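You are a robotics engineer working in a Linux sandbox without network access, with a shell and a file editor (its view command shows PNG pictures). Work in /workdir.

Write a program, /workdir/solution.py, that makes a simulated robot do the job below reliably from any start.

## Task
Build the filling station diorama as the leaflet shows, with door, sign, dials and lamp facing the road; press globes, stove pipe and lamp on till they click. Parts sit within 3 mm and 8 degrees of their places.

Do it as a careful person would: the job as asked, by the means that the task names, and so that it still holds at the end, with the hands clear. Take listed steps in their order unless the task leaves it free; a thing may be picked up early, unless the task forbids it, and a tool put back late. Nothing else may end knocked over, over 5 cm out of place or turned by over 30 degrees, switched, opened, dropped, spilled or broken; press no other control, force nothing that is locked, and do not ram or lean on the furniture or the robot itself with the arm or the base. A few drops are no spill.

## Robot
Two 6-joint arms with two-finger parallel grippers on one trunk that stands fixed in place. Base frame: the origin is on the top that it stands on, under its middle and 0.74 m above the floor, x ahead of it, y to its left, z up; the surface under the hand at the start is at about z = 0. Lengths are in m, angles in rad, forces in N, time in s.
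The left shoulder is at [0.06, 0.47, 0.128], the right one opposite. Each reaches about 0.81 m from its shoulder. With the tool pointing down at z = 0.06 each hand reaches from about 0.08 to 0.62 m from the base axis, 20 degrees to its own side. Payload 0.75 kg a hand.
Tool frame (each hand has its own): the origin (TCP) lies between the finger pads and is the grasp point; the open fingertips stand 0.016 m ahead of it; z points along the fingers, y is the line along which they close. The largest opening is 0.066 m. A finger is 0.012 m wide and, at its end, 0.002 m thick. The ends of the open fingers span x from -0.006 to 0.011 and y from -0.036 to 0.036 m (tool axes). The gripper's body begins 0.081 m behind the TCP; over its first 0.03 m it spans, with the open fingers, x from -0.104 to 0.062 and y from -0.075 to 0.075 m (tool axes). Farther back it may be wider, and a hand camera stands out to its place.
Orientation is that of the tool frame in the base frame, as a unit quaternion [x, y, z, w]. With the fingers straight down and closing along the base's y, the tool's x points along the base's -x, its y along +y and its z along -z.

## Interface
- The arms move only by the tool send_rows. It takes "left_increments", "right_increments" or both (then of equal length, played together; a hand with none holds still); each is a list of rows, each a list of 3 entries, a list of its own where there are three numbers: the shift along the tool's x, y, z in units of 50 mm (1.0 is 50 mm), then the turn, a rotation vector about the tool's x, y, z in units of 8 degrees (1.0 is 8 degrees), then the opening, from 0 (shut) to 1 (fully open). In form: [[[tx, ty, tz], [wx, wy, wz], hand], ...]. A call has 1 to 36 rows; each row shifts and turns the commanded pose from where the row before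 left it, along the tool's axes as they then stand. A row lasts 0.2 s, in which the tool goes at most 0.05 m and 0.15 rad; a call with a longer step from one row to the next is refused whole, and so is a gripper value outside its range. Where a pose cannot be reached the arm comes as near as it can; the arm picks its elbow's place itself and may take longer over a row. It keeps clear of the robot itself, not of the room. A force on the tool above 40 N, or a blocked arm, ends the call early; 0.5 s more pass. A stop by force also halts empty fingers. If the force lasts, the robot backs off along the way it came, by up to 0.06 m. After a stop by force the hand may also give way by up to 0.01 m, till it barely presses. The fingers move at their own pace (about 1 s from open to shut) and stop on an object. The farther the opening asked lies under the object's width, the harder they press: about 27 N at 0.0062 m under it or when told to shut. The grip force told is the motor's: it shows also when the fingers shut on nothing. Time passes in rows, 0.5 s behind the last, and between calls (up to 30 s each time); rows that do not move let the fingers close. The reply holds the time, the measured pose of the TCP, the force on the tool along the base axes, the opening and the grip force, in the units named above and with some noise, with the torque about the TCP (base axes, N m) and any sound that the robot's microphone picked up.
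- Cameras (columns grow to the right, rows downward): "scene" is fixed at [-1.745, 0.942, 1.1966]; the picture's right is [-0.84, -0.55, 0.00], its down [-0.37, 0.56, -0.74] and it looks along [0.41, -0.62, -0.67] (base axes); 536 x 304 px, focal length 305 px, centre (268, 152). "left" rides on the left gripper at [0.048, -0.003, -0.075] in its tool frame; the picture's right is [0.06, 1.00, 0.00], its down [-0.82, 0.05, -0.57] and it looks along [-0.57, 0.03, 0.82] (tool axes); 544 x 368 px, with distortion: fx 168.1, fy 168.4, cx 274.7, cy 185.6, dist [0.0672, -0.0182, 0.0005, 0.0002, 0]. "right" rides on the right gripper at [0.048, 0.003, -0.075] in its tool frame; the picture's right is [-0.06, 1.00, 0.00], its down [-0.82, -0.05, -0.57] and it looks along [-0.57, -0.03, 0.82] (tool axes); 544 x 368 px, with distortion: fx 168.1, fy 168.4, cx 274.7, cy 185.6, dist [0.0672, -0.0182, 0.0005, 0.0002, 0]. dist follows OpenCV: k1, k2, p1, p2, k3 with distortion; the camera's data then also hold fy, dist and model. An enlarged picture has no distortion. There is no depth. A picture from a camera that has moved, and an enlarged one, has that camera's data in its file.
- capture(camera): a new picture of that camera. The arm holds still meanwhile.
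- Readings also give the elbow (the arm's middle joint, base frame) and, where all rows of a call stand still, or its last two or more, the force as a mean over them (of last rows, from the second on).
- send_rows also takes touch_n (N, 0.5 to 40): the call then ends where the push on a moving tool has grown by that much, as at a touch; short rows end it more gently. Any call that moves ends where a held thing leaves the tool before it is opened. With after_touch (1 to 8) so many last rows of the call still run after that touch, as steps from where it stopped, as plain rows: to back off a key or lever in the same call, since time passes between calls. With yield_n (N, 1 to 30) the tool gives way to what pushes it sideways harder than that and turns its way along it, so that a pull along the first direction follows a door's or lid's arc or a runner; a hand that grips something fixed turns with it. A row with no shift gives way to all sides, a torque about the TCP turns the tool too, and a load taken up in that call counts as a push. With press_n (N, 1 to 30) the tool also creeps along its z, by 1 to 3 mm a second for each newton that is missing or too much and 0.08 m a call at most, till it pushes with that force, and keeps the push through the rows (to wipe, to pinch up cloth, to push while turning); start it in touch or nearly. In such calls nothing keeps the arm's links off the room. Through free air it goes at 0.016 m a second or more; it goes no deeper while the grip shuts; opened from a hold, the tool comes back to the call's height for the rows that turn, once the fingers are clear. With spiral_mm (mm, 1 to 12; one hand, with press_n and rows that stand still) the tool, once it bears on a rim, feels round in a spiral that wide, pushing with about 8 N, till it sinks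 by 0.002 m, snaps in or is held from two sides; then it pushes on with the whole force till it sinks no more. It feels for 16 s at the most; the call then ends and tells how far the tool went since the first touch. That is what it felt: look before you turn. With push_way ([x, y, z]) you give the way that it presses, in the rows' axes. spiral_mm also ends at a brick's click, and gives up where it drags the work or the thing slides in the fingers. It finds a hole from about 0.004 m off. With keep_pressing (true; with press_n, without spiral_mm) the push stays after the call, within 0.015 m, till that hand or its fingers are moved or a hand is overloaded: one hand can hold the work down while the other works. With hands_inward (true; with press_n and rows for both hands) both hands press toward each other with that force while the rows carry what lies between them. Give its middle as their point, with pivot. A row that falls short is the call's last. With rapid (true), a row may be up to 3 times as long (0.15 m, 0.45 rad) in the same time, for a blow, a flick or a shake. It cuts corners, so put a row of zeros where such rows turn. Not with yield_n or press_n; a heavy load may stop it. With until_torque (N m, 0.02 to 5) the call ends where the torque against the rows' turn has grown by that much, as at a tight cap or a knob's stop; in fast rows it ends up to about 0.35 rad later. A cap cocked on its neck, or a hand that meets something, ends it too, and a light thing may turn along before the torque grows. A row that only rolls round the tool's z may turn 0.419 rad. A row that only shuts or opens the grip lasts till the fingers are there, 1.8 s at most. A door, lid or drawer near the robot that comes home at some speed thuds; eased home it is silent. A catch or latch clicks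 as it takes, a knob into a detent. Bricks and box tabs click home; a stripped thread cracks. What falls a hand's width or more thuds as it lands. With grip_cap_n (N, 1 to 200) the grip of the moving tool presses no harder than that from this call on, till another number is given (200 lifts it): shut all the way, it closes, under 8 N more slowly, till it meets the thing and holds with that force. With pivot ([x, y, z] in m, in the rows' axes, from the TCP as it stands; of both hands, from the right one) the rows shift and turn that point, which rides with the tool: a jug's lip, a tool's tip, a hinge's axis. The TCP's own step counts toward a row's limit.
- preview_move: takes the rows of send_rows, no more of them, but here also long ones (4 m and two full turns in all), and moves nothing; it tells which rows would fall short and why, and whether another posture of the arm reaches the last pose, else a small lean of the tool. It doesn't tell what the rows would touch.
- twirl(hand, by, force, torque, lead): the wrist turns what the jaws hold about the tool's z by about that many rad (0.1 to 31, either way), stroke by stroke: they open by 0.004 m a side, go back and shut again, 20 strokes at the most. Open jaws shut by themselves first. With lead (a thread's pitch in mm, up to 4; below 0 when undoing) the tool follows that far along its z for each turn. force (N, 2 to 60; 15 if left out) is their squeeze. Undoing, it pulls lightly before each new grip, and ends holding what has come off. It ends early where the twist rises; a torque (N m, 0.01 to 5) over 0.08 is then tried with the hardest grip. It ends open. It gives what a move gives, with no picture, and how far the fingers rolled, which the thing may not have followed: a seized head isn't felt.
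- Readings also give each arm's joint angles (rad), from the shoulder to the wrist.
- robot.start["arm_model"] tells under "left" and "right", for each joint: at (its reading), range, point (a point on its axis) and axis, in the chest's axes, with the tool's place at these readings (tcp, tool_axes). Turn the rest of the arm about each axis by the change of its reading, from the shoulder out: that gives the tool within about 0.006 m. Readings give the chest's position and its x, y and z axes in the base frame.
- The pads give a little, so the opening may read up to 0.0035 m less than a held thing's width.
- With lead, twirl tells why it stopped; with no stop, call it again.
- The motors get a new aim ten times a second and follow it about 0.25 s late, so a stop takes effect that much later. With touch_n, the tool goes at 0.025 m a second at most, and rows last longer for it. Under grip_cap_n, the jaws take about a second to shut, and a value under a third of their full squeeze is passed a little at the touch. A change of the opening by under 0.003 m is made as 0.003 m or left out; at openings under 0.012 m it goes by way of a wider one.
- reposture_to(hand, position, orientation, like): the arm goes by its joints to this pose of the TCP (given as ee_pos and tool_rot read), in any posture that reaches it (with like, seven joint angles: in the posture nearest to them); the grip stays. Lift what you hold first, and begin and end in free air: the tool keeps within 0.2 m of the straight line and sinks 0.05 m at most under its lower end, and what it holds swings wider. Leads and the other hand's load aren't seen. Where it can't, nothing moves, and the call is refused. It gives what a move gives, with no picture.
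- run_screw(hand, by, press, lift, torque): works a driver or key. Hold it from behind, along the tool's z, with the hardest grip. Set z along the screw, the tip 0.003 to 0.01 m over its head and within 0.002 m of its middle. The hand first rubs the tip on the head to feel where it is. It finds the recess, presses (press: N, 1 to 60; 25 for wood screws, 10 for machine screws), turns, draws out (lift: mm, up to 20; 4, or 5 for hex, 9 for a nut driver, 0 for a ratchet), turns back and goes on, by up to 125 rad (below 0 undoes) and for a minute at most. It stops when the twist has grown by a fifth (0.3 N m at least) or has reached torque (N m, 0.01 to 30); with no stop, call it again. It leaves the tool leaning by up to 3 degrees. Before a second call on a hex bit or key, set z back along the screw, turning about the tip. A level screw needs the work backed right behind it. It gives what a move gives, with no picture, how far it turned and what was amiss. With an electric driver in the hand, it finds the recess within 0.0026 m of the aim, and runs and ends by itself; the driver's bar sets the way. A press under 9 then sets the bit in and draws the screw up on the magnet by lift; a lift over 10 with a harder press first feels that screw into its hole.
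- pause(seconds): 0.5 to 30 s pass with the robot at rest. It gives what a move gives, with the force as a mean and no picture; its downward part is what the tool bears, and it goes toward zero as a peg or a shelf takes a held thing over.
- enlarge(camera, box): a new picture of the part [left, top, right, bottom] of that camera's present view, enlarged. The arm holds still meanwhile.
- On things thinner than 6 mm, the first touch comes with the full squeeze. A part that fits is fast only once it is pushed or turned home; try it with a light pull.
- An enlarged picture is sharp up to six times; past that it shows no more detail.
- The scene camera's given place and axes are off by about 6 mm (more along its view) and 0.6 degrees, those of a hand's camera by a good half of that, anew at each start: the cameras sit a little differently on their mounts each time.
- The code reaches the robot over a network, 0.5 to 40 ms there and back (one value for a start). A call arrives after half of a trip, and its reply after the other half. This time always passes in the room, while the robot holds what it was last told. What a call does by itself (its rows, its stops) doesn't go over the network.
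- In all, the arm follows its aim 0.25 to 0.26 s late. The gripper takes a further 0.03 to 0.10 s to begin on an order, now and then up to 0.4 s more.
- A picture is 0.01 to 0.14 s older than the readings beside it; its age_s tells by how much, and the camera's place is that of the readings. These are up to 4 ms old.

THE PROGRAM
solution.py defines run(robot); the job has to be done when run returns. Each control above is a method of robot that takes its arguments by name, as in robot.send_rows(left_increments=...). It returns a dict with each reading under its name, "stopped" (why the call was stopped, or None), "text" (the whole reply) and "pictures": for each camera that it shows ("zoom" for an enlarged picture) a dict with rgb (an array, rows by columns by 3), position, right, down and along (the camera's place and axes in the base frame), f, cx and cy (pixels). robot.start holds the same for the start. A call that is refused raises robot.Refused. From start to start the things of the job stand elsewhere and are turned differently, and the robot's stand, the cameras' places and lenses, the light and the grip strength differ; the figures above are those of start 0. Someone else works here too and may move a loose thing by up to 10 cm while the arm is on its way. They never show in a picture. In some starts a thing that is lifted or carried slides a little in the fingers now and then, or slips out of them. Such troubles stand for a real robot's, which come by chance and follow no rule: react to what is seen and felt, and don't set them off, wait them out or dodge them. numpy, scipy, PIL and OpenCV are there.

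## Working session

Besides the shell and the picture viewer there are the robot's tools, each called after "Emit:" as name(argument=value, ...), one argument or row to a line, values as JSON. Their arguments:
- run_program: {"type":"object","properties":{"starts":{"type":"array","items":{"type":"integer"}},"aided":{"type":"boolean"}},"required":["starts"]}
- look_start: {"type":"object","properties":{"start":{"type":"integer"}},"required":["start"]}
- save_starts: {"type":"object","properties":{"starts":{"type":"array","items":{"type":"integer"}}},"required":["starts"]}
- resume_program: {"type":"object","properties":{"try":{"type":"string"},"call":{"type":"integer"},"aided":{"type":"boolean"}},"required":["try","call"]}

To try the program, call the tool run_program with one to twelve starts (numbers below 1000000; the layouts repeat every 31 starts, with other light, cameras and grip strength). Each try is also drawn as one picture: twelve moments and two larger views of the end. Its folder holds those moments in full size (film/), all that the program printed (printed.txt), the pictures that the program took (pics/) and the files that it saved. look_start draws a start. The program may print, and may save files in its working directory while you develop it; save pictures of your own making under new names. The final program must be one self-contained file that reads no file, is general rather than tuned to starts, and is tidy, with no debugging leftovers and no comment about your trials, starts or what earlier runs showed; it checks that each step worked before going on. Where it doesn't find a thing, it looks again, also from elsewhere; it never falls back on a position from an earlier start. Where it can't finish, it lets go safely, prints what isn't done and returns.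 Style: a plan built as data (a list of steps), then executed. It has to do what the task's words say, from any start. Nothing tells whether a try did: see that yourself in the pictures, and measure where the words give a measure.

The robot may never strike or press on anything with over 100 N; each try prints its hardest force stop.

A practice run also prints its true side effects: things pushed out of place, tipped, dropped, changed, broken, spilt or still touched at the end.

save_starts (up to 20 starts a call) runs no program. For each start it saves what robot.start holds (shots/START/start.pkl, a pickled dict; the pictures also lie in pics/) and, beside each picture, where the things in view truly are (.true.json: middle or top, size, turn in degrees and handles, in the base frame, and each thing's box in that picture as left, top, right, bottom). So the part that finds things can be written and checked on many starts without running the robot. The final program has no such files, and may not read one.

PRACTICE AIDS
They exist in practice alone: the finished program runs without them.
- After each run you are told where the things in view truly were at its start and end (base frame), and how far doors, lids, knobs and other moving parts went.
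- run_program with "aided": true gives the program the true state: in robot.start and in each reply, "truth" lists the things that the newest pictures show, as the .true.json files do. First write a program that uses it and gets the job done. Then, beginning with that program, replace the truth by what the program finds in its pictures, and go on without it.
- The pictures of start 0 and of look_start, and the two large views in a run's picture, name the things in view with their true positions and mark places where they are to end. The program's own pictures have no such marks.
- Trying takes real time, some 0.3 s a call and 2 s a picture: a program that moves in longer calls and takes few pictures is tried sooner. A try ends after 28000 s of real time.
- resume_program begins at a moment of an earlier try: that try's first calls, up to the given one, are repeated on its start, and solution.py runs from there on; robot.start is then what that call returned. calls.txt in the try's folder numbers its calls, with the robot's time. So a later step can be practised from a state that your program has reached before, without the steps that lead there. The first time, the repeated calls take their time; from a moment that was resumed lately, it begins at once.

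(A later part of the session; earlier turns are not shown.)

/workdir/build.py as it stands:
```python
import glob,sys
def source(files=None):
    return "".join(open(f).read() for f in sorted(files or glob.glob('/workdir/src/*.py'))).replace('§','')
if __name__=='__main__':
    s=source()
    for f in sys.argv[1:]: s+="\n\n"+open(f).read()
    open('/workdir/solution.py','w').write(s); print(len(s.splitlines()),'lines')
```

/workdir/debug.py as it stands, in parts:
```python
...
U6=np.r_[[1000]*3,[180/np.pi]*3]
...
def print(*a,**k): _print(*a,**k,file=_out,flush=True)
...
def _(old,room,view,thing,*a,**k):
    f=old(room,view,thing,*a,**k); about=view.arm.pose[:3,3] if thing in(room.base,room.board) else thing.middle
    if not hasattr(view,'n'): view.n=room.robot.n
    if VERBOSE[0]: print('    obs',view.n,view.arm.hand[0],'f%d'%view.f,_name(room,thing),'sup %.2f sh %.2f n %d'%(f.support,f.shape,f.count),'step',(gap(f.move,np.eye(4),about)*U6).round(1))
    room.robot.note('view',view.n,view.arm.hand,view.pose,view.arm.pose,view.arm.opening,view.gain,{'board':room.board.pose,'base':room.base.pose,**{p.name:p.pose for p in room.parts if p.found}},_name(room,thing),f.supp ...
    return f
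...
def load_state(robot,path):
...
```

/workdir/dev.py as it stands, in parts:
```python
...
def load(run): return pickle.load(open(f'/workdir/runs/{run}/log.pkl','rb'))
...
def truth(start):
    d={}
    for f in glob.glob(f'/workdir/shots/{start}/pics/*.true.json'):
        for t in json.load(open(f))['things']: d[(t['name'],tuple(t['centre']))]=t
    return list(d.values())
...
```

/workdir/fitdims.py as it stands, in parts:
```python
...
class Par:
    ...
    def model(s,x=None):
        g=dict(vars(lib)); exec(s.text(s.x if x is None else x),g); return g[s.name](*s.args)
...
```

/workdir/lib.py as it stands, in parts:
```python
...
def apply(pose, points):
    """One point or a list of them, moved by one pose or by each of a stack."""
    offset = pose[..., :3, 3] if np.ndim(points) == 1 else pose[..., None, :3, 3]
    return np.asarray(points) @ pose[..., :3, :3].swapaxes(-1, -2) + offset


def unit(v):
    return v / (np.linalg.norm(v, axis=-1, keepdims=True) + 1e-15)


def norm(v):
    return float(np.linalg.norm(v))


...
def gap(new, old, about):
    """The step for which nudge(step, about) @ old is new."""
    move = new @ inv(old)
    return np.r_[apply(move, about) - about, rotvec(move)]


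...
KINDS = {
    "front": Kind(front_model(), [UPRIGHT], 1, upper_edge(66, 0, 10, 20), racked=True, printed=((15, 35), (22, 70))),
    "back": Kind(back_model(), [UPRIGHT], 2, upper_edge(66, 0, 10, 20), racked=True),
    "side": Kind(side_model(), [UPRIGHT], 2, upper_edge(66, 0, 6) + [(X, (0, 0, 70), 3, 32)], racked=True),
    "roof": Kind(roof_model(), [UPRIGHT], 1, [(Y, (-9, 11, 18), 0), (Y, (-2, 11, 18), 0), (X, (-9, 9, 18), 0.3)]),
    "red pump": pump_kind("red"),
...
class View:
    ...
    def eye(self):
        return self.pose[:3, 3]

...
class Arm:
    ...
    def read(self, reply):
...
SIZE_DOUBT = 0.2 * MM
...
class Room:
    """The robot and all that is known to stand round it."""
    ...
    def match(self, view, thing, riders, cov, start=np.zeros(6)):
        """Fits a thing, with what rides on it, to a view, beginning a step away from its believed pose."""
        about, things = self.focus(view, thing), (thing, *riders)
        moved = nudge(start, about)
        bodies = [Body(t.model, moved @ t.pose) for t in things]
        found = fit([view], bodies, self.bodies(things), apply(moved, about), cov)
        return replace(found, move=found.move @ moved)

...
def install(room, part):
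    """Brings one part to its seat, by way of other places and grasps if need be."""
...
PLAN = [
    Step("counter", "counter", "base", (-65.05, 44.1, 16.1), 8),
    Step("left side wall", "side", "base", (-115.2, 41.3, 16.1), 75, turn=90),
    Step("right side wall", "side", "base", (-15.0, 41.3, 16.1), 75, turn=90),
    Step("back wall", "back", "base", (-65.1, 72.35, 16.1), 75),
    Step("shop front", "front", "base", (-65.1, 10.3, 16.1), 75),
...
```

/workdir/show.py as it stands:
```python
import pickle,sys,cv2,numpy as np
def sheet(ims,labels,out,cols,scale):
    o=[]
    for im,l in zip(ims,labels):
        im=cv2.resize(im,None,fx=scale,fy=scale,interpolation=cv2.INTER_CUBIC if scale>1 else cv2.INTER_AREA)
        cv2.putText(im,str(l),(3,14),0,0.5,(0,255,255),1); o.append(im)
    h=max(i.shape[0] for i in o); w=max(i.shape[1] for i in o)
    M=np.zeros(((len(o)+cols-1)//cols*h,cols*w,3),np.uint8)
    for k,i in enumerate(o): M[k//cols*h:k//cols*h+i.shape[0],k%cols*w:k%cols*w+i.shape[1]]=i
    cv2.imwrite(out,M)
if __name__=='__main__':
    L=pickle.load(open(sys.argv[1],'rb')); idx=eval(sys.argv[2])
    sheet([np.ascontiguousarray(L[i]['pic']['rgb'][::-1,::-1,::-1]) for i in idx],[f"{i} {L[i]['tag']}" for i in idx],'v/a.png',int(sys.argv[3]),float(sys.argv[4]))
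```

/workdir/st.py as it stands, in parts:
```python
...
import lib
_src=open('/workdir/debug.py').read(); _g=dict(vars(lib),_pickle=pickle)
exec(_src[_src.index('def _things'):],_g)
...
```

View /workdir/v/a.png

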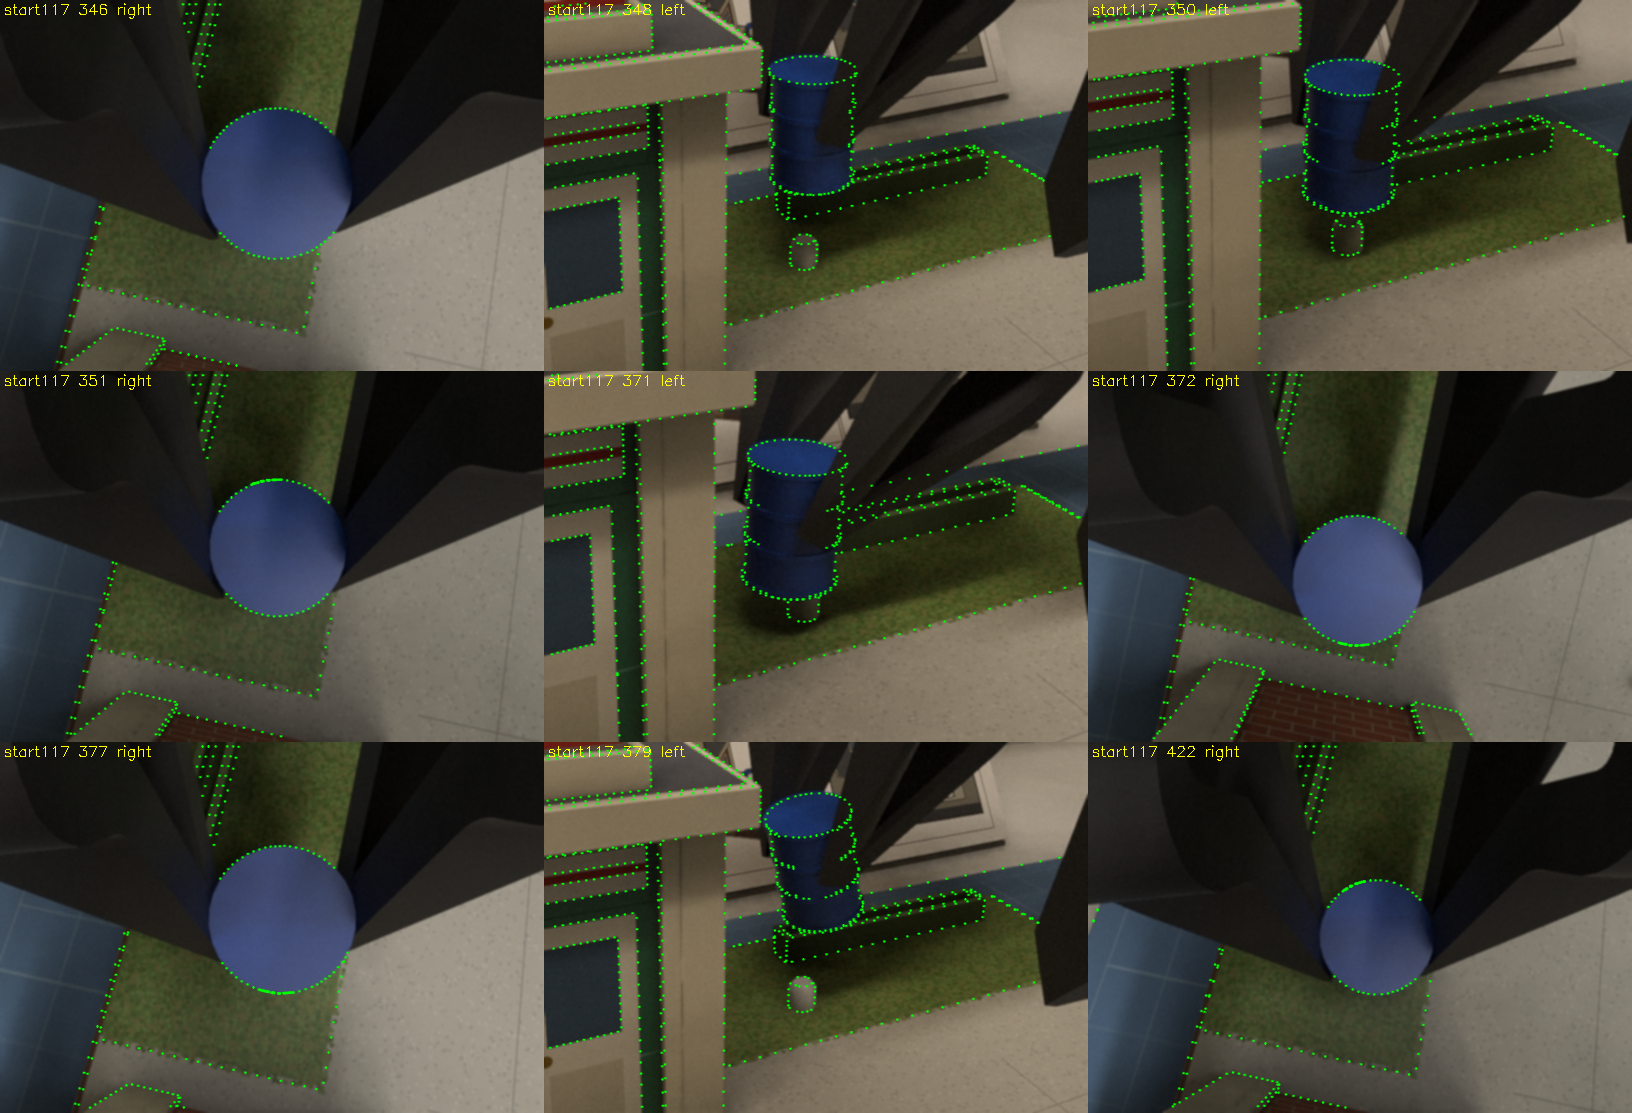

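```bash
cd /workdir && cat src/30_vision.py src/45_belief.py; cat rv.py
```

```text
# ---------------------------------------------------------------- pictures and edge fitting

class View:
    """One picture as a pinhole camera sees it; `pose` is the camera's place in the room."""
    BORDER = 3

    def __init__(self, picture):
        rgb = picture["rgb"]
        self.size = np.array(rgb.shape[1::-1])
        self.f = float(picture["f"])
        self.centre = np.array([picture["cx"], picture["cy"]]) - 0.5
        if "dist" in picture:
            given = np.array([[self.f, 0, self.centre[0]], [0, picture["fy"], self.centre[1]], [0, 0, 1]])
            self.f *= 1.065
            plain = np.array([[self.f, 0, self.centre[0]], [0, self.f, self.centre[1]], [0, 0, 1]])
            maps = cv2.initUndistortRectifyMap(given, np.array(picture["dist"], float), None, plain,
                                               tuple(int(n) for n in self.size), cv2.CV_32FC1)
            rgb = cv2.remap(rgb, *maps, cv2.INTER_CUBIC, borderMode=cv2.BORDER_REPLICATE)
        self.soft = cv2.GaussianBlur(rgb.astype(np.float32), (0, 0), 0.7)
        axes = np.stack([picture[k] for k in ("right", "down", "along")], 1)
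        self.pose = frame(Rotation.from_matrix(axes).as_matrix(), picture["position"])
        self.gain = np.ones(3, np.float32)
        self.arm, self.hand, self.oriented = None, [], False

    @property
    def eye(self):
        return self.pose[:3, 3]

    def project(self, points):
        local = (points - self.eye) @ self.pose[:3, :3]
        depth = np.maximum(local[..., 2:], 1e-4)
        return self.centre + self.f * local[..., :2] / depth, depth[..., 0]

    def rays(self, pixels):
        return unit(np.c_[(pixels - self.centre) / self.f, np.ones(len(pixels))]) @ self.pose[:3, :3].T

    def inside(self, pixels, margin=0):
        edge = self.BORDER + margin
        return np.all((pixels > edge) & (pixels < self.size - 1 - edge), -1)

    def colours(self, pixels):
        grid = np.asarray(pixels, np.float32).reshape(len(pixels), -1, 2)
        got = [cv2.remap(self.soft, grid[k:k + 30000], None, cv2.INTER_LINEAR, borderMode=cv2.BORDER_REPLICATE)
               for k in range(0, len(grid), 30000)]
        return np.minimum(np.concatenate(got).reshape(*pixels.shape[:-1], 3) * self.gain, 255 * self.gain.min())

    def grid(self, step):
        u, v = np.meshgrid(*(np.arange(self.BORDER, n - self.BORDER, step, dtype=float) for n in self.size))
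        return np.c_[u.ravel(), v.ravel()]

    def balance(self, bodies):
        """Sets exposure and white balance by the large level surfaces in view."""
        pixels = self.grid(14)
        _, paint, normal, _ = cast(bodies + self.hand, self.eye, self.rays(pixels))
        colours = self.soft[pixels[:, 1].astype(int), pixels[:, 0].astype(int)]
        use = np.isin(paint, GROUND_PAINTS) & (normal[:, 2] > 0.9) & (colours.max(1) < 250)
        if use.sum() > 15:
            ratio = np.log(PAINT_RGB[paint[use]] / (colours[use] + 1))
            level = ratio.mean(1, keepdims=True)
            self.gain = np.exp(np.percentile(level, 40) + np.median(ratio - level, 0)).astype(np.float32)


@dataclass
class Outline:
    """Points on a body's visible edges, with the picture's normal and the paint on either side."""
    points: np.ndarray
    normals: np.ndarray
    paints: np.ndarray
    weights: np.ndarray
    edge: np.ndarray
    part: np.ndarray


def outline(view, body, others, spacing):
    model, to_camera = body.model, inv(view.pose) @ body.pose
    sight = apply(inv(body.pose), view.eye) - model.edges[:, 0]
    facing = np.einsum("eij,ej->ei", model.edges[:, 2:], sight) > model.fillet[:, None]
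    rim = facing[:, 0] ^ facing[:, 1]
    grazing = model.flat & (np.sum(model.edges[:, 2] * unit(sight), 1) < 0.17)
    edge = np.flatnonzero(rim | (facing[:, 0] & model.sharp & ~grazing))
    a, b = apply(to_camera, model.edges[edge, 0]), apply(to_camera, model.edges[edge, 1])
    low, high = -view.centre / view.f, (view.size - view.centre) / view.f
    walls = np.array([[1, 0, -low[0]], [-1, 0, high[0]], [0, 1, -low[1]], [0, -1, high[1]], [0, 0, 1]])
    at_a, at_b = (p @ walls.T - [0, 0, 0, 0, 0.02] for p in (a, b))
    cut = at_a / (at_a - at_b + 1e-15)
    t0, t1 = np.where(at_a < 0, cut, 0).max(1), np.where(at_b < 0, cut, 1).min(1)
    keep = (t1 > t0) & ~np.any((at_a < 0) & (at_b < 0), 1)
    edge, t0, t1, a, b = edge[keep], t0[keep], t1[keep], a[keep], b[keep]
    a, b = a + t0[:, None] * (b - a), a + t1[:, None] * (b - a)
    along = view.f * (b[:, :2] / b[:, 2:] - a[:, :2] / a[:, 2:])
    length = np.linalg.norm(along, axis=1)
    count = np.floor(np.minimum(length / spacing, 3 * np.sqrt(length / spacing)) + (edge * 0.618) % 1).astype(int)
    k = np.repeat(np.arange(len(edge)), count)
    s = (np.arange(len(k)) - np.repeat(np.cumsum(count) - count, count) + 0.5) / count[k]
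    s = s * a[k, 2] / (s * a[k, 2] + (1 - s) * b[k, 2])
    part, edge = t0[k] + s * (t1 - t0)[k], edge[k]
    first, last, side, other = np.moveaxis(model.edges[edge], 1, 0)
    outward = unit(np.cross(last - first, sight[edge]))
    outward *= np.sign(np.sum(outward * (side + other), 1, keepdims=True))
    outward = np.where(rim[edge, None], outward, unit(side + other))
    points = first + part[:, None] * (last - first) + model.fillet[edge, None] * outward
    normals = unit(along[k, ::-1] * [1, -1])
    world = apply(body.pose, points)
    pixels, depth = view.project(world)
    aside = (1.8 + 0.12 * model.fillet[edge] * view.f / depth)[:, None] * normals
    probes = np.concatenate([pixels - aside, pixels + aside, pixels])
    dist, paint, normal, owner = (x.reshape(3, len(k), *x.shape[1:])
                                  for x in cast([body] + others + view.hand, view.eye, view.rays(probes)))
    reach = np.linalg.norm(world - view.eye, axis=1)
    hidden = (dist[2] < reach - 0.5 * MM - 2 * model.fillet[edge]) | np.any(owner[:2] > len(others), 0)
    alike = paint[0] == paint[1]
    seam = alike & (np.sum(normal[0] * normal[1], 1) > 0.85) & (np.abs(dist[0] - dist[1]) < 4 * MM)
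    keep = ~hidden & ~seam & np.any(owner[:2] == 0, 0) & view.inside(pixels)
    weights = np.where(alike, 0.4, 1.0) * np.where(rim[edge] | model.flat[edge], 1.0, 0.6)
    weights *= PAINT_TRUST[paint[:2]].min(0)
    keep &= weights > 0
    return Outline(points[keep], normals[keep], paint[:2].T[keep], weights[keep], edge[keep], part[keep])


def probe(view, pixels, line, reach):
    """Looks along each normal for edges between the expected paints: their offsets, merits and bare strengths."""
    steps = np.arange(-reach - 5, reach + 6)
    tangents = line.normals[:, ::-1] * [1, -1]
    spots = pixels[:, None] + steps[:, None] * line.normals[:, None]
    colours = sum(view.colours(spots + d * tangents[:, None]) for d in (-1.3, 0.0, 1.3)) / 3
    tones = tone(colours)
    root = np.power(colours + 6, 0.8)
    slope = np.linalg.norm(root[:, 2:] - root[:, :-2], axis=2)
    left, mid, right = slope[:, 3:-5], slope[:, 4:-4], slope[:, 5:-3]
    offsets = steps[5:-5] + np.clip(0.5 * (left - right) / np.minimum(left + right - 2 * mid, -1e-6), -0.5, 0.5)
    near = (tones[:, 2:-8] + tones[:, 3:-7]) / 2, (tones[:, 7:-3] + tones[:, 8:-2]) / 2
    far = tones[:, :-10], tones[:, 10:]
    paints = line.paints.T[..., None]
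    dimmer = np.min([np.where(paints[k] < 0, 9, PAINT_TONE[paints[k], 0] - near[k][..., 0]) for k in (0, 1)], 0)
    shadow = np.clip(dimmer - 0.3, 0, 0.7)[..., None] * np.float32(X)
    suits = [np.maximum(likeness(near[k] + shadow, paints[k]), 0.6 * likeness(far[k] + shadow, paints[k]))
             for k in (0, 1)]
    contrast = (near[1] - near[0]) ** 2 @ np.float32([3, 1, 1])
    peak = (mid >= left) & (mid > right) & view.inside(spots[:, 5:-5])
    strength = peak * mid ** 2 / (mid ** 2 + 2.2 ** 2) * contrast / (contrast + 0.07 ** 2)
    merit = strength * (0.12 + 0.88 * suits[0]) * (0.12 + 0.88 * suits[1])
    best = np.argsort(-merit, axis=1)[:, :4]
    return [np.take_along_axis(x, best, 1) for x in (offsets, merit, strength)]


def leverage(view, body, line, pivot):
    """An outline's pixels, how far they shift for a step of the body about a point, and their noise."""
    world = apply(body.pose, line.points)
    pixels, depth = view.project(world)
    pull = np.c_[line.normals * view.f, -np.sum(line.normals * (pixels - view.centre), 1)]
    pull = (pull / depth[:, None]) @ view.pose[:3, :3].T
    return pixels, np.c_[pull, np.cross(world - pivot, pull)], np.hypot(0.6, 0.12 * MM * view.f / depth)


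@dataclass
class Fit:
    move: np.ndarray
    cov: np.ndarray
    support: float = 0.0
    shape: float = 0.0
    count: int = 0


def fit(views, bodies, others, about, cov, spacing=7.0):
    """Finds the rigid motion of `bodies` that lays their edges on those in the views.

    The motion is expected to be small, with covariance `cov` about the point `about`.
    `others` only hide things and give the background. `support` tells how much of the outline
    was found in the end between the right colours, `shape` how much between any."""
    prior, move, doubt = np.linalg.inv(cov), np.eye(4), cov
    for stage in range(5):
        moved = [Body(b.model, move @ b.pose) for b in bodies]
        pivot = apply(move, about)
        rows = []
        for view, body in product(views, moved):
            line = outline(view, body, [b for b in moved if b is not body] + others, spacing)
            if not len(line.points):
                continue
            pixels, jac, floor = leverage(view, body, line, pivot)
            loose = np.minimum(np.sqrt(np.sum((jac @ doubt) * jac, 1)), 25.0)
            reach = int(np.percentile(loose, 85) * 2.5 + 4)
            rows.append((jac, *probe(view, pixels, line, reach), line.weights, floor, loose))
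        if not rows:
            return Fit(move, cov)
        jac, offsets, merit, strength, weights, floor, loose = (np.concatenate(x) for x in zip(*rows))
        away = gap(move, np.eye(4), about)
        step = np.zeros(6)
        if stage == 0:
            step, loose = vote(jac, offsets, merit, weights, floor, away, cov)
        for share in (1.0, 0.7, 0.5, 0.3, 0.15, 0.0) if stage < 3 else (0.3, 0.0, 0.0):
            sigma = np.hypot(floor, share * loose)[:, None]
            miss = offsets - (jac @ step)[:, None]
            belief = merit * np.exp(-0.5 * (miss / (1.4 * sigma)) ** 2)
            belief /= belief.sum(1, keepdims=True) + 0.12
            trust = belief.sum(1) * weights / (4 * sigma[:, 0] ** 2)
            aim = np.sum(belief * offsets, 1) / (belief.sum(1) + 1e-9)
            posterior = np.linalg.inv(prior + (jac.T * trust) @ jac)
            step = posterior @ (jac.T @ (trust * aim) - prior @ away)
        move = nudge(step, pivot) @ move
        doubt = 9 * posterior + 0.1 * np.outer(step, step)
        if stage and np.percentile(np.abs(jac @ step) / floor, 90) < 0.4:
            break
    support, shape = (np.max(x * np.exp(-0.5 * (miss / (2 * sigma)) ** 2), 1) @ weights / weights.sum()
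                      for x in (merit, strength))
    return Fit(move, posterior, support, shape, len(weights))


def vote(jac, offsets, merit, weights, floor, away, cov):
    """Random search for the step that most edge points agree on, and how loosely it is known."""
    rng = np.random.default_rng(0)
    some = rng.permutation(len(jac))[:260]
    root, prior = np.linalg.cholesky(cov), np.linalg.inv(cov)
    loose = np.sqrt(np.sum((jac @ cov) * jac, 1))
    steps, scale = np.array([np.zeros(6), -away]), 1.0
    for scale in (1.2, 0.5, 0.22, 0.1):
        tries = np.concatenate([steps, np.repeat(steps, 480 // len(steps), 0)
                                + scale * rng.normal(size=(480 // len(steps) * len(steps), 6)) @ root.T])
        sigma = np.hypot(floor, 0.3 * scale * loose)[some, None]
        miss = (offsets[some] - (tries @ jac[some].T)[..., None]).astype(np.float32)
        agree = np.max(merit[some] / (1 + (miss / sigma) ** 2), 2) @ weights[some] / weights[some].sum()
        agree -= 0.004 * np.sum(((tries + away) @ prior) * (tries + away), 1)
        steps = tries[np.argsort(-agree)[:12]]
    return steps[0], 0.12 * loose


# ---------------------------------------------------------------- what is believed, and how firmly

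class Belief:
    """One Kalman filter over the errors of all its members: arms, cameras, base and parts."""

    def __init__(self):
        self.cov, self.members = np.zeros((0, 0)), []

    def enrol(self, member, cov):
        self.cov = block_diag(self.cov, cov)
        self.members.append(member)
        return slice(len(self.cov) - len(cov), len(self.cov))

    def reset(self, block, cov):
        self.cov[block, :] = self.cov[:, block] = 0
        self.cov[block, block] = cov

    def relative(self, thing, other, about):
        """The step of a thing against another about a point, per unit of each error, and its covariance."""
        jac = carry(about) @ (thing.motion() - other.motion())
        return jac, jac @ self.cov @ jac.T

    def learn(self, thing, other, about, measure, noise):
        """Takes in a measurement of a thing against another; `measure` turns a prior covariance into a Fit."""
        jac, known = self.relative(thing, other, about)
        found = measure(known + noise)
        if found.support:
            gain = self.cov @ jac.T @ np.linalg.inv(known + noise)
            exact = self.cov @ jac.T @ np.linalg.inv(known + 1e-4 * noise)
            wanted = inv(other.pose) @ nudge(jac @ gain @ gap(found.move, np.eye(4), about), about) @ thing.pose
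            self.cov -= gain @ (known + noise - found.cov) @ gain.T
            self.cov = (self.cov + self.cov.T) / 2
            for _ in range(3):
                errors = exact @ gap(other.pose @ wanted, thing.pose, about)
                for member in self.members:
                    member.correct(errors[member.block])
        return found


class Thing:
    """Something rigid that rides on a parent, or stands in the room. Its error is a step in the parent's axes."""

    def __init__(self, belief, model, parent=None, pose=np.eye(4), cov=np.zeros((6, 6))):
        self.belief, self.model = belief, model
        self.centre = np.zeros(3) if model is None else model.middle
        self.block = belief.enrol(self, cov)
        self.put(parent, pose, cov)

    def put(self, parent, pose, cov):
        self.parent, self.local = parent, pose if parent is None else inv(parent.pose) @ pose
        self.belief.reset(self.block, cov)

    def loosen(self, cov):
        self.belief.cov[self.block, self.block] += cov

    def correct(self, step):
        self.local = nudge(step, apply(self.local, self.centre)) @ self.local

    @property
    def pose(self):
        return self.local if self.parent is None else self.parent.pose @ self.local

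    @property
    def middle(self):
        return apply(self.pose, self.centre)

    def motion(self):
        """The thing's step about the room's origin per unit of each error."""
        if self.parent is None:
            jac, axes = np.zeros((6, len(self.belief.cov))), np.eye(3)
        else:
            jac, axes = self.parent.motion(), self.parent.pose[:3, :3]
        jac[:, self.block] = carry(-self.middle) @ block_diag(axes, axes)
        return jac
"rv.py run 'calls' cols scale [nodraw]: pictures of a try with the believed outlines"
from dev import *
def records(run):
    if not os.path.isdir(f'/workdir/runs/{run}'): run=os.path.basename(sorted(glob.glob(f'/workdir/runs/{run}*'))[-1])
    f=open(f'/workdir/runs/{run}/log.pkl','rb')
    while True:
        try: yield pickle.load(f)
        except (EOFError,pickle.UnpicklingError): return
def model_of(name):
    if name=='board': return board_model()
    if name=='base': return base_model()
    return KINDS[name.rstrip(' 12')].model if name.rstrip(' 12') in KINDS else None
def views(run,want=None):
    pics={};out={}
    for r in records(run):
        n=r[0]
        if want is not None and n not in want: continue
        if r[1]=='call' and r[4].get('pictures') and r[2] in('capture','enlarge'): pics[n]=list(r[4]['pictures'].values())[0]
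        if r[1]=='view' and r[2] in pics:
            v=View(pics[r[2]]); v.pose=r[4]; v.hand=fingers(r[5],r[6]); v.gain=r[7]; v.things=r[8]; v.n=r[2]; v.side=r[3]; v.tool=r[5]; out[r[2]]=v
    for n in pics:
        if n not in out: out[n]=View(pics[n]); out[n].things={}; out[n].n=n; out[n].side='?'
    return dict(sorted(out.items()))
if __name__=='__main__':
    want=set(eval(sys.argv[2])); V=views(sys.argv[1],want); sc=float(sys.argv[4]); ims=[]
    for v in V.values():
        B=[Body(model_of(k),p) for k,p in v.things.items() if model_of(k)] if len(sys.argv)<6 else []
        ims.append(draw(v,B,[TABLE],sc,6))
    sheet(ims,[f'{v.n} {v.side}' for v in V.values()],'v/a.png',int(sys.argv[3]),1)
```

```bash
cd /workdir && cat > t70.py <<'E'
"big regain moves over runs"
import sys,re,glob,numpy as np
for d in sorted(sum((glob.glob(f'/workdir/runs/{r}_start*') for r in sys.argv[1:]),[])):
    try: L=open(d+'/dbg.txt').read().splitlines()
    except: continue
    out=[]
    for l in L:
        m=re.match(r'  regain (\d+) t\d+ (.*) sup (\S+) sh (\S+) n (\d+) moved \[(.*)\]',l)
        if m:
            v=np.array(m[6].split(),float)
            if np.linalg.norm(v[:3])>3 or np.linalg.norm(v[3:5])>6: out.append('%s %s %.0fmm %.0fdeg'%(m[1],m[2][:10],np.linalg.norm(v[:3]),np.linalg.norm(v[3:5])))
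    if out: print(d.split('/')[-1],' | '.join(out)[:260])
E
python t70.py 025 026 027 033 034; cat dev.py; cat rp.py | head -50
```

```text
025_start34 635 lamp 6mm 2deg | 672 lamp 1mm 7deg
026_start38 612 lamp 1mm 7deg
026_start40 221 shop front 3mm 0deg | 302 stove pipe 1mm 7deg
026_start41 267 stove pipe 4mm 1deg
026_start63 491 pump islan 3mm 1deg
026_start68 627 lamp 1mm 7deg
027_start50 89 counter 5mm 4deg | 270 shop front 4mm 1deg
027_start51 775 red pump's 5mm 7deg | 777 red pump's 1mm 6deg | 778 red pump's 3mm 1deg
027_start54 287 back wall 4mm 1deg
027_start57 117 left side  4mm 0deg
027_start58 664 lamp 4mm 4deg
027_start60 202 back wall 3mm 1deg
033_start105 589 red pump's 2mm 7deg
033_start106 88 counter 4mm 2deg | 177 left side  3mm 0deg | 648 lamp 4mm 7deg
033_start107 85 left side  10mm 0deg
033_start109 224 back wall 5mm 0deg
034_start110 207 back wall 3mm 1deg | 616 red pump's 3mm 7deg
034_start111 229 shop front 7mm 1deg | 241 shop front 4mm 1deg | 640 yellow pum 1mm 6deg
034_start112 669 yellow pum 2mm 7deg | 672 yellow pum 2mm 8deg | 691 yellow pum 1mm 8deg
034_start114 276 shop front 3mm 2deg | 479 fence 4mm 3deg
034_start117 351 oil drum 4mm 12deg | 372 oil drum 5mm 16deg | 379 oil drum 5mm 15deg | 422 oil drum 4mm 12deg | 429 oil drum 4mm 12deg | 432 oil drum 4mm 12deg | 453 oil drum 5mm 16deg | 487 oil drum 5mm 18deg | 508 oil drum 3mm 5deg | 509 oil drum 5mm 12deg | 517 oil dru
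034_start119 562 lamp 1mm 7deg
import re,sys,types,pickle,time,json,glob,os
import numpy as np,cv2
np.set_printoptions(precision=4,suppress=True,linewidth=200)
import build
open('/workdir/lib.py','w').write(build.source())
import lib
from lib import *
from show import sheet
def load(run): return pickle.load(open(f'/workdir/runs/{run}/log.pkl','rb'))
def draw(view,bodies,others=(),scale=2,spacing=3,col=(0,255,0),im=None,flip=True):
    if im is None: im=cv2.resize(view.soft.astype(np.uint8)[...,::-1],None,fx=scale,fy=scale,interpolation=cv2.INTER_CUBIC)
    for b in bodies:
        l=outline(view,b,[o for o in list(bodies)+list(others) if o is not b],spacing)
        if not len(l.points): continue
        p,_=view.project(apply(b.pose,l.points))
        for u,v in (p+.5)*scale-.5: cv2.circle(im,(int(round(u*16)),int(round(v*16))),10,col,-1,cv2.LINE_AA,4)
    return np.ascontiguousarray(im[::-1,::-1]) if flip else im
def ortho(view,pose,xr,yr,res=4,grid=10):
    "picture of the plane z=0 of pose; x right, y up; mm"
    xs=np.arange(xr[0],xr[1],1/res); ys=np.arange(yr[1],yr[0],-1/res)
    P=np.stack([*np.meshgrid(xs,ys),np.zeros((len(ys),len(xs)))],-1)*MM
    p,d=view.project(apply(pose,P))
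    im=cv2.remap(view.soft.astype(np.uint8)[...,::-1].copy(),p.astype(np.float32),None,cv2.INTER_CUBIC)
    im=np.clip(im*view.gain[::-1],0,255).astype(np.uint8)
    o=im.copy()
    for x in range(int(np.ceil(xr[0]/grid))*grid,xr[1],grid):
        u=int(round((x-xr[0])*res)); cv2.line(o,(u,0),(u,o.shape[0]),(0,255,255),1); cv2.putText(im,str(x),(u+1,o.shape[0]-3),0,0.35,(255,255,255),1)
    for y in range(int(np.ceil(yr[0]/grid))*grid,yr[1],grid):
        v=int(round((yr[1]-y)*res)); cv2.line(o,(0,v),(o.shape[1],v),(0,255,255),1); cv2.putText(im,str(y),(1,v-2),0,0.35,(255,255,255),1)
    return cv2.addWeighted(im,.8,o,.2,0)
def localise(views,bodies,others,cov,**kw):
    f=fit(views,bodies,others,views[0].eye.copy(),cov,**kw)
    for v in views: v.pose=inv(f.move)@v.pose
    return f
MIR=np.diag([1.,-1,1,1])
def tp(o,h): return frame(Rotation.from_quat(o[h+'_tool_rot']).as_matrix(),o[h+'_ee_pos'])
_F=finger_model()
def calib(pics,o,h):
    vs=[View(p) for p in pics]; T=tp(o,h); g=o[h+'_finger_gap']
    for v in vs: v.pose=inv(T)@v.pose
    T0=vs[0].pose.copy()
    f=localise(vs,[Body(_F,shift(y=g/2)),Body(_F,MIR@shift(y=g/2))],[],spread(3.5*MM,.35))
    return vs[0].pose,gap(vs[0].pose,T0,T0[:3,3]),f
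NAMES={'shop counter':counter_model,'brick back wall':back_model,'brick side wall':side_model,'shop front':front_model,'flat roof':roof_model,'garage sign':sign_model,'pump island':island_model,'red petrol pump':lambda:pump_model('red'),'yellow petrol pump':lambda:pump_model('yellow'),'oil drum':drum_model,'picket fence':fence_model,'stove pipe':pipe_model,'pump globe':globe_model,'diorama base':base_model}
def hand_bodies(tool,g): return [Body(_F,tool@shift(y=g/2)),Body(_F,tool@MIR@shift(y=g/2))]
def truth(start):
    d={}
    for f in glob.glob(f'/workdir/shots/{start}/pics/*.true.json'):
        for t in json.load(open(f))['things']: d[(t['name'],tuple(t['centre']))]=t
    return list(d.values())
def scene(start):
    out=[]
    for t in truth(start):
        if t['name'] in NAMES and t.get('tilt',0)==0:
            b=Body(NAMES[t['name']](),shift(*t['centre'][:2],t['foot_top_z'][0])@turn(Z,t['yaw']*DEG)); b.name=t['name']; out.append(b)
            if b.name in('brick back wall','brick side wall','shop front','garage sign','picket fence'):
                m=Body(rack_model(t['size'][0]*600),b.pose.copy()); m.name='rack'; out.append(m)
            if b.name=='diorama base':
                m=Body(board_model(),b.pose@shift(y=-.01)); m.name='board'; out.append(m)
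    return out
TABLE=Body(table_model(),np.eye(4))
"replay helpers"
from rv import *
class Replay:
    class Refused(Exception): pass
    def __init__(s,run):
        R=list(records(run)); s.start=R[0][2]; s.calls=[r for r in R if r[1]=='call']; s.n=0
    def __getattr__(s,name):
        if name.startswith('__'): raise AttributeError(name)
        def call(**kw):
            while s.calls[s.n][2]!=name: s.n+=1
            s.n+=1; return s.calls[s.n-1][4]
        return call
TN={'front':'shop front','back':'brick back wall','side':'brick side wall','sign':'garage sign','fence':'picket fence','roof':'flat roof','island':'pump island','red pump':'red petrol pump','yellow pump':'yellow petrol pump','drum':'oil drum','pipe':'stove pipe','lamp':'street lamp','globe':'pump globe','counter':'shop counter'}
def true_board(st):
    b=[t for t in truth(st%31) if t['name']=='brick back wall'][0]['centre']
    return shift(b[0]-.112,b[1]-.32,.009)@turn(Z,-np.pi/2)
def scanned(run):
    r=Replay(run); room=Room(r); V=dict(start=set_out(room),wide=[],zoom=[],park=[])
    for c in r.calls:
        if c[2]=='send_rows': room.call('send_rows')
        else:
            arm=room.arms[c[3]['camera']]; v=room.view(arm,list(c[4]['pictures'].values())[0]); room.orient(v); v.n=c[0]
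            V['park' if c[0]>27 else 'wide' if c[2]=='capture' else 'zoom'].append(v)
    room.robot=None
    return room,V
RUNS=['010_start0']+[f'011_start{k}' for k in (1,2,4,9,14,21,25,30)]
if __name__=='__main__':
    for run in RUNS:
        room,V=scanned(run); pickle.dump((room,V),open(f'v/{run}.pkl','wb'))
        print(run,(gap(room.base.pose,room.board.pose@shift(y=.01),room.base.middle)[[0,1,5]]*[1000,1000,57.3]).round(1))
```

```bash
cd /workdir && cat > t71.py <<'E'
"replay from checkpoint; show regain decisions"
import sys,os,pickle,build,types
run,ck,last=sys.argv[1].replace('_','_start'),int(sys.argv[2]),int(sys.argv[3])
os.makedirs('/tmp/rp',exist_ok=True); os.chdir('/tmp/rp'); open('dbg.txt','w').close()
G={'__name__':'x'}; exec(compile(build.source()+'\n'+open('/workdir/debug.py').read(),'sol','exec'),G); globals().update({k:v for k,v in G.items() if k not in('print','run','__name__')})
def records():
    f=open(f'/workdir/runs/{run}/log.pkl','rb')
    while True:
        try: yield pickle.load(f)
        except EOFError: return
calls={r[0]:r for r in records() if r[1]=='call' and ck-30<=r[0]<=last+1}
class Stop(BaseException): pass
class Rep:
    class Refused(Exception): pass
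    def __init__(s):
        s.n=ck; s.last={}
        for k in range(ck-30,ck+1):
            if k in calls: s.last.update(calls[k][4])
        s.start=dict(s.last)
    def note(s,*a): pass
    def __getattr__(s,name):
        if name.startswith('__'): raise AttributeError(name)
        def call(**kw):
            s.n+=1
            if s.n>last: raise Stop
            if calls[s.n][2]!=name: print('diverged',s.n,name,calls[s.n][2]); raise Stop
            s.last={**s.last,**calls[s.n][4]}; return calls[s.n][4]
        return call
room=load_state(Rep(),f'/workdir/runs/{run}/ck/{ck}.pkl')
old=Room.match
def match(room,view,thing,riders,cov,start=np.zeros(6)):
    f=old(room,view,thing,riders,cov,start)
    if isinstance(thing,Part) and room.robot.n>=int(sys.argv[4]): print(room.robot.n,sys._getframe(1).f_code.co_name,'sup %.2f sh %.2f n %d'%(f.support,f.shape,f.count),(gap(f.move,np.eye(4),thing.middle)*U6).round(1),'sd',(np.sqrt(np.diag(cov))*U6).round(1))
    return f
Room.match=match
try: install(room,[p for p in room.parts if not p.placed][0])
except Stop: pass
E
python t71.py 034_117 328 351 346; grep -E 'regain|watch' /tmp/rp/dbg.txt
```

```text
346 regain sup 0.41 sh 0.95 n 41 [ 0.1 -0.   0.3 -0.1  0.1  0. ] sd [0.7 1.4 1.4 3.6 2.6 1.7]
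346 measure sup 0.41 sh 0.95 n 41 [ 0.1 -0.   0.3 -0.1  0.1  0. ] sd [0.7 1.4 1.9 3.6 2.6 1.7]
348 regain sup 0.57 sh 0.84 n 62 [-0.7 -0.4 -1.5 -1.1  0.8  0.3] sd [0.9 1.1 1.1 4.1 3.  2. ]
348 measure sup 0.57 sh 0.85 n 64 [-1.7  0.1 -0.9 -1.3  0.6  0.2] sd [2.5 1.7 1.6 4.1 3.  2. ]
350 regain sup 0.41 sh 0.74 n 73 [-0.4  0.2 -0.  -0.1 -0.2 -0.1] sd [0.8 0.7 0.9 1.2 1.4 2.2]
350 regain sup 0.40 sh 0.75 n 73 [-0.6  0.4  0.1 -0.5  0.   0.1] sd [1.4 4.2 4.1 9.7 3.2 2.4]
350 regain sup 0.41 sh 0.74 n 73 [-0.7  0.5  0.2 -0.4 -0.  -0. ] sd [1.4 4.2 4.1 9.7 3.2 2.4]
350 regain sup 0.42 sh 0.74 n 73 [-0.7  0.4  0.1 -0.5  0.   0. ] sd [1.4 4.2 4.1 9.7 3.2 2.4]
350 regain sup 0.42 sh 0.76 n 73 [-0.6  0.2  0.  -0.3 -0.1  0.1] sd [1.4 4.2 4.1 9.7 3.2 2.4]
350 regain sup 0.44 sh 0.77 n 73 [-0.5  0.1 -0.  -0.3 -0.1  0.1] sd [1.4 4.2 4.1 9.7 3.2 2.4]
350 regain sup 0.19 sh 0.56 n 87 [  0.    0.1 -11.5   0.4   0.9   0.1] sd [1.4 4.2 4.1 9.7 3.2 2.4]
350 regain sup 0.42 sh 0.74 n 73 [-0.4  0.2 -0.  -0.3 -0.2 -0.1] sd [1.4 4.2 4.1 9.7 3.2 2.4]
350 regain sup 0.37 sh 0.71 n 73 [-0.7  0.4  0.1 -0.3 -0.2 -0.1] sd [1.4 4.2 4.1 9.7 3.2 2.4]
350 regain sup 0.43 sh 0.75 n 73 [-0.9  0.6  0.3 -0.6  0.   0.1] sd [1.4 4.2 4.1 9.7 3.2 2.4]
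350 regain sup 0.37 sh 0.68 n 80 [-0.6  0.7 -0.  -3.9 -1.4  0.2] sd [1.4 4.2 4.1 9.7 3.2 2.4]
350 regain sup 0.43 sh 0.75 n 73 [-0.7  0.5  0.2 -0.6  0.   0.2] sd [1.4 4.2 4.1 9.7 3.2 2.4]
350 regain sup 0.41 sh 0.74 n 73 [-0.5  0.1 -0.   0.  -0.3 -0. ] sd [1.4 4.2 4.1 9.7 3.2 2.4]
350 regain sup 0.42 sh 0.75 n 73 [-0.5  0.  -0.1  0.2 -0.2  0.1] sd [1.4 4.2 4.1 9.7 3.2 2.4]
350 measure sup 0.46 sh 0.78 n 73 [-1.7  0.8  0.6 -0.1 -0.2  0.1] sd [2.5 1.5 1.5 1.2 1.4 2.2]
351 regain sup 0.29 sh 0.77 n 36 [ 0.   0.   0.3 -0.1  0.2  0.1] sd [0.4 0.3 0.4 0.7 1.  2.6]
351 regain sup 0.35 sh 0.96 n 36 [ 0.1  0.   1.6 -0.6  0.1  0.1] sd [1.2 4.1 4.  9.7 3.1 2.7]
351 regain sup 0.33 sh 0.97 n 51 [-0.3  1.3  2.2  4.4  1.5  0.3] sd [1.2 4.1 4.  9.7 3.1 2.7]
351 regain sup 0.32 sh 0.97 n 51 [-0.2  1.3  2.2  4.4  1.5  0.3] sd [1.2 4.1 4.  9.7 3.1 2.7]
351 regain sup 0.35 sh 0.95 n 37 [ 0.6 -1.9  1.9 -8.3 -1.8 -0.3] sd [1.2 4.1 4.  9.7 3.1 2.7]
351 regain sup 0.33 sh 0.96 n 81 [  0.8  -2.7   2.5 -11.4  -2.6  -0.6] sd [1.2 4.1 4.  9.7 3.1 2.7]
351 regain sup 0.17 sh 0.40 n 36 [ 0.7 -2.2 -9.7  1.   0.1 -0. ] sd [1.2 4.1 4.  9.7 3.1 2.7]
351 regain sup 0.34 sh 0.94 n 36 [ 0.3 -0.9  1.1 -3.9 -0.8  0.1] sd [1.2 4.1 4.  9.7 3.1 2.7]
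351 regain sup 0.35 sh 0.96 n 36 [-0.1  0.7  2.1  2.1  0.8  0.2] sd [1.2 4.1 4.  9.7 3.1 2.7]
351 regain sup 0.33 sh 0.96 n 52 [-0.2  1.3  2.7  4.3  1.4  0.3] sd [1.2 4.1 4.  9.7 3.1 2.7]
351 regain sup 0.08 sh 0.33 n 156 [  0.9  -3.4  -2.2 -17.6  -4.9  -0.1] sd [1.2 4.1 4.  9.7 3.1 2.7]
351 regain sup 0.36 sh 0.96 n 66 [  0.8  -2.6   2.6 -11.3  -2.6  -0.6] sd [1.2 4.1 4.  9.7 3.1 2.7]
351 regain sup 0.33 sh 0.97 n 51 [-0.3  1.3  2.2  4.4  1.5  0.3] sd [1.2 4.1 4.  9.7 3.1 2.7]
351 regain sup 0.33 sh 0.97 n 51 [-0.3  1.3  2.2  4.4  1.6  0.3] sd [1.2 4.1 4.  9.7 3.1 2.7]
351 measure sup 0.37 sh 0.97 n 66 [-0.   0.   0.1 -0.   0.1 -0.2] sd [0.7 1.8 2.1 4.1 1.7 3.2]
  regain 343 t558 oil drum sup 0.77 sh 0.88 n 36 moved [-0.1 -0.  -0.1 -0.  -0.1  0. ]
  regain 346 t565 oil drum sup 0.41 sh 0.95 n 41 moved [ 0.1 -0.   0.2 -0.1  0.1  0. ]
  watch 346 t565 True offset [-0.7 -1.  33.7 -0.1  0.1  0. ] sd [1.29 1.81 0.87 3.36 2.44 1.59]
  regain 348 t573 oil drum sup 0.57 sh 0.85 n 64 moved [-0.1 -0.5 -1.5 -1.3  0.6  0.3]
  watch 348 t573 True offset [ 0.2 -2.3 29.2 -0.9 -1.4  0. ] sd [0.54 0.36 0.26 0.69 1.   1.74]
  regain 350 t575 oil drum sup 0.46 sh 0.78 n 73 moved [-0.2  0.  -0.2 -0.1 -0.2  0.1]
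  watch 350 t575 True offset [ 0.2  0.6 16.2  0.3 -0.3 -0. ] sd [0.6  0.39 0.32 0.61 0.83 2.12]
  regain 351 t575 oil drum sup 0.37 sh 0.97 n 66 moved [  0.6  -2.1   3.1 -11.4  -2.4  -0.8]
  watch 351 t575 True offset [  6.1   2.1  19.1   2.5 -11.8  -0. ] sd [0.64 0.4  0.98 0.71 1.18 2.75]
```

```bash
cd /workdir && cat > t72.py <<'E'
"size bias per kind from obs steps along the line of sight (held parts)"
from rv import *
import collections
S=collections.defaultdict(list)
for d in sorted(sum((glob.glob(f'/workdir/runs/{r}_start*') for r in sys.argv[1:]),[])):
    L=open(d+'/dbg.txt').read().splitlines()
    obs={}
    for i,l in enumerate(L):
        m=re.match(r'    obs (\d+) (\w) f\d+ (.*) sup (\S+) sh (\S+) n (\d+) step \[(.*)\]',l)
        if m and m[3] not in('base','board') and any(x.startswith('  watch '+m[1]) for x in L[i:i+4]) and float(m[5])>0.7: obs[(int(m[1]),m[3])]=(m[2],np.array(m[7].split(),float))
    hand={}
    for l in L:
        m=re.match(r'  plan \d+ t\d+ (.*) (left|right) \d',l)
        if m: hand[m[1]]=m[2][0]
    for r in records(os.path.basename(d)):
        if r[1]=='view' and (r[2],r[9]) in obs and r[9] in r[8] and r[9] in hand:
            side,step=obs[(r[2],r[9])]; kind=next(s.kind for s in PLAN if s.name==r[9])
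            mid=apply(r[8][r[9]],KINDS[kind].model.middle); w=r[4][:3,3]-mid
            S[kind,side==hand[r[9]]].append(step[:3]@unit(w)/(norm(w)*1e3)*100)
for k in sorted(S): v=np.array(S[k]); print(k,len(v),'bigger by %% mean %.2f med %.2f sd %.2f max %.1f min %.1f'%(v.mean(),np.median(v),v.std(),v.max(),v.min()), ' allowed sd %.2f'%(100*SIZE_DOUBT/KINDS[k[0]].model.radius))
E
python t72.py 033 034; python - <<'E'
from dev import *
print([(t['name'],t['size']) for t in truth(0) if 'drum' in t['name'] or 'pipe' in t['name'] or 'globe' in t['name']][:4])
E
```

```text
('back', False) 60 bigger by % mean -0.03 med 0.02 sd 0.19 max 0.2 min -0.8  allowed sd 0.34
('back', True) 60 bigger by % mean -0.08 med -0.06 sd 0.21 max 0.4 min -0.7  allowed sd 0.34
('counter', False) 40 bigger by % mean -0.20 med -0.15 sd 0.33 max 0.3 min -1.0  allowed sd 0.69
('counter', True) 40 bigger by % mean -0.24 med -0.18 sd 0.39 max 0.5 min -1.6  allowed sd 0.69
('drum', False) 56 bigger by % mean 0.75 med 0.81 sd 0.50 max 1.7 min -1.4  allowed sd 1.00
('drum', True) 55 bigger by % mean 0.50 med 0.14 sd 0.73 max 2.0 min -0.6  allowed sd 1.00
('fence', False) 40 bigger by % mean -0.16 med -0.14 sd 0.28 max 0.4 min -0.7  allowed sd 0.47
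('fence', True) 39 bigger by % mean -0.01 med -0.00 sd 0.41 max 1.7 min -1.1  allowed sd 0.47
('front', False) 61 bigger by % mean -0.21 med -0.14 sd 0.26 max 0.1 min -1.1  allowed sd 0.34
('front', True) 59 bigger by % mean -0.08 med -0.08 sd 0.26 max 0.5 min -1.0  allowed sd 0.34
('globe', False) 83 bigger by % mean 0.94 med 0.88 sd 0.54 max 2.4 min -0.3  allowed sd 1.34
('globe', True) 82 bigger by % mean 0.38 med 0.65 sd 0.83 max 1.7 min -1.5  allowed sd 1.34
('island', False) 2 bigger by % mean 0.03 med 0.03 sd 0.03 max 0.1 min -0.0  allowed sd 0.35
('island', True) 107 bigger by % mean -0.07 med -0.03 sd 0.27 max 0.6 min -1.3  allowed sd 0.35
('lamp', False) 62 bigger by % mean -0.08 med -0.09 sd 0.16 max 0.3 min -0.5  allowed sd 0.36
('lamp', True) 62 bigger by % mean 0.03 med 0.03 sd 0.24 max 1.0 min -0.6  allowed sd 0.36
('pipe', False) 40 bigger by % mean -0.85 med -0.84 sd 0.25 max -0.4 min -1.6  allowed sd 1.00
('pipe', True) 40 bigger by % mean 0.00 med 0.00 sd 0.65 max 1.3 min -1.1  allowed sd 1.00
('red pump', False) 79 bigger by % mean 0.02 med -0.01 sd 0.25 max 0.6 min -0.4  allowed sd 0.61
('red pump', True) 80 bigger by % mean 0.12 med 0.12 sd 0.37 max 1.0 min -0.6  allowed sd 0.61
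('roof', False) 121 bigger by % mean 0.20 med 0.13 sd 0.24 max 0.8 min -0.1  allowed sd 0.27
('roof', True) 81 bigger by % mean -0.01 med 0.00 sd 0.19 max 0.5 min -1.3  allowed sd 0.27
('side', False) 122 bigger by % mean -0.03 med -0.02 sd 0.17 max 0.4 min -0.7  allowed sd 0.44
('side', True) 122 bigger by % mean 0.05 med 0.06 sd 0.28 max 0.6 min -1.6  allowed sd 0.44
('sign', False) 40 bigger by % mean 0.22 med 0.22 sd 0.23 max 0.8 min -0.3  allowed sd 0.52
('sign', True) 40 bigger by % mean 0.08 med 0.00 sd 0.34 max 1.2 min -0.5  allowed sd 0.52
('yellow pump', False) 82 bigger by % mean -0.02 med -0.05 sd 0.22 max 0.8 min -0.6  allowed sd 0.61
('yellow pump', True) 82 bigger by % mean 0.21 med 0.22 sd 0.42 max 1.1 min -0.8  allowed sd 0.61
[('oil drum', [0.023, 0.023, 0.032]), ('stove pipe', [0.017, 0.017, 0.037]), ('pump globe', [0.02, 0.02, 0.027]), ('pump globe', [0.02, 0.02, 0.027])]
```

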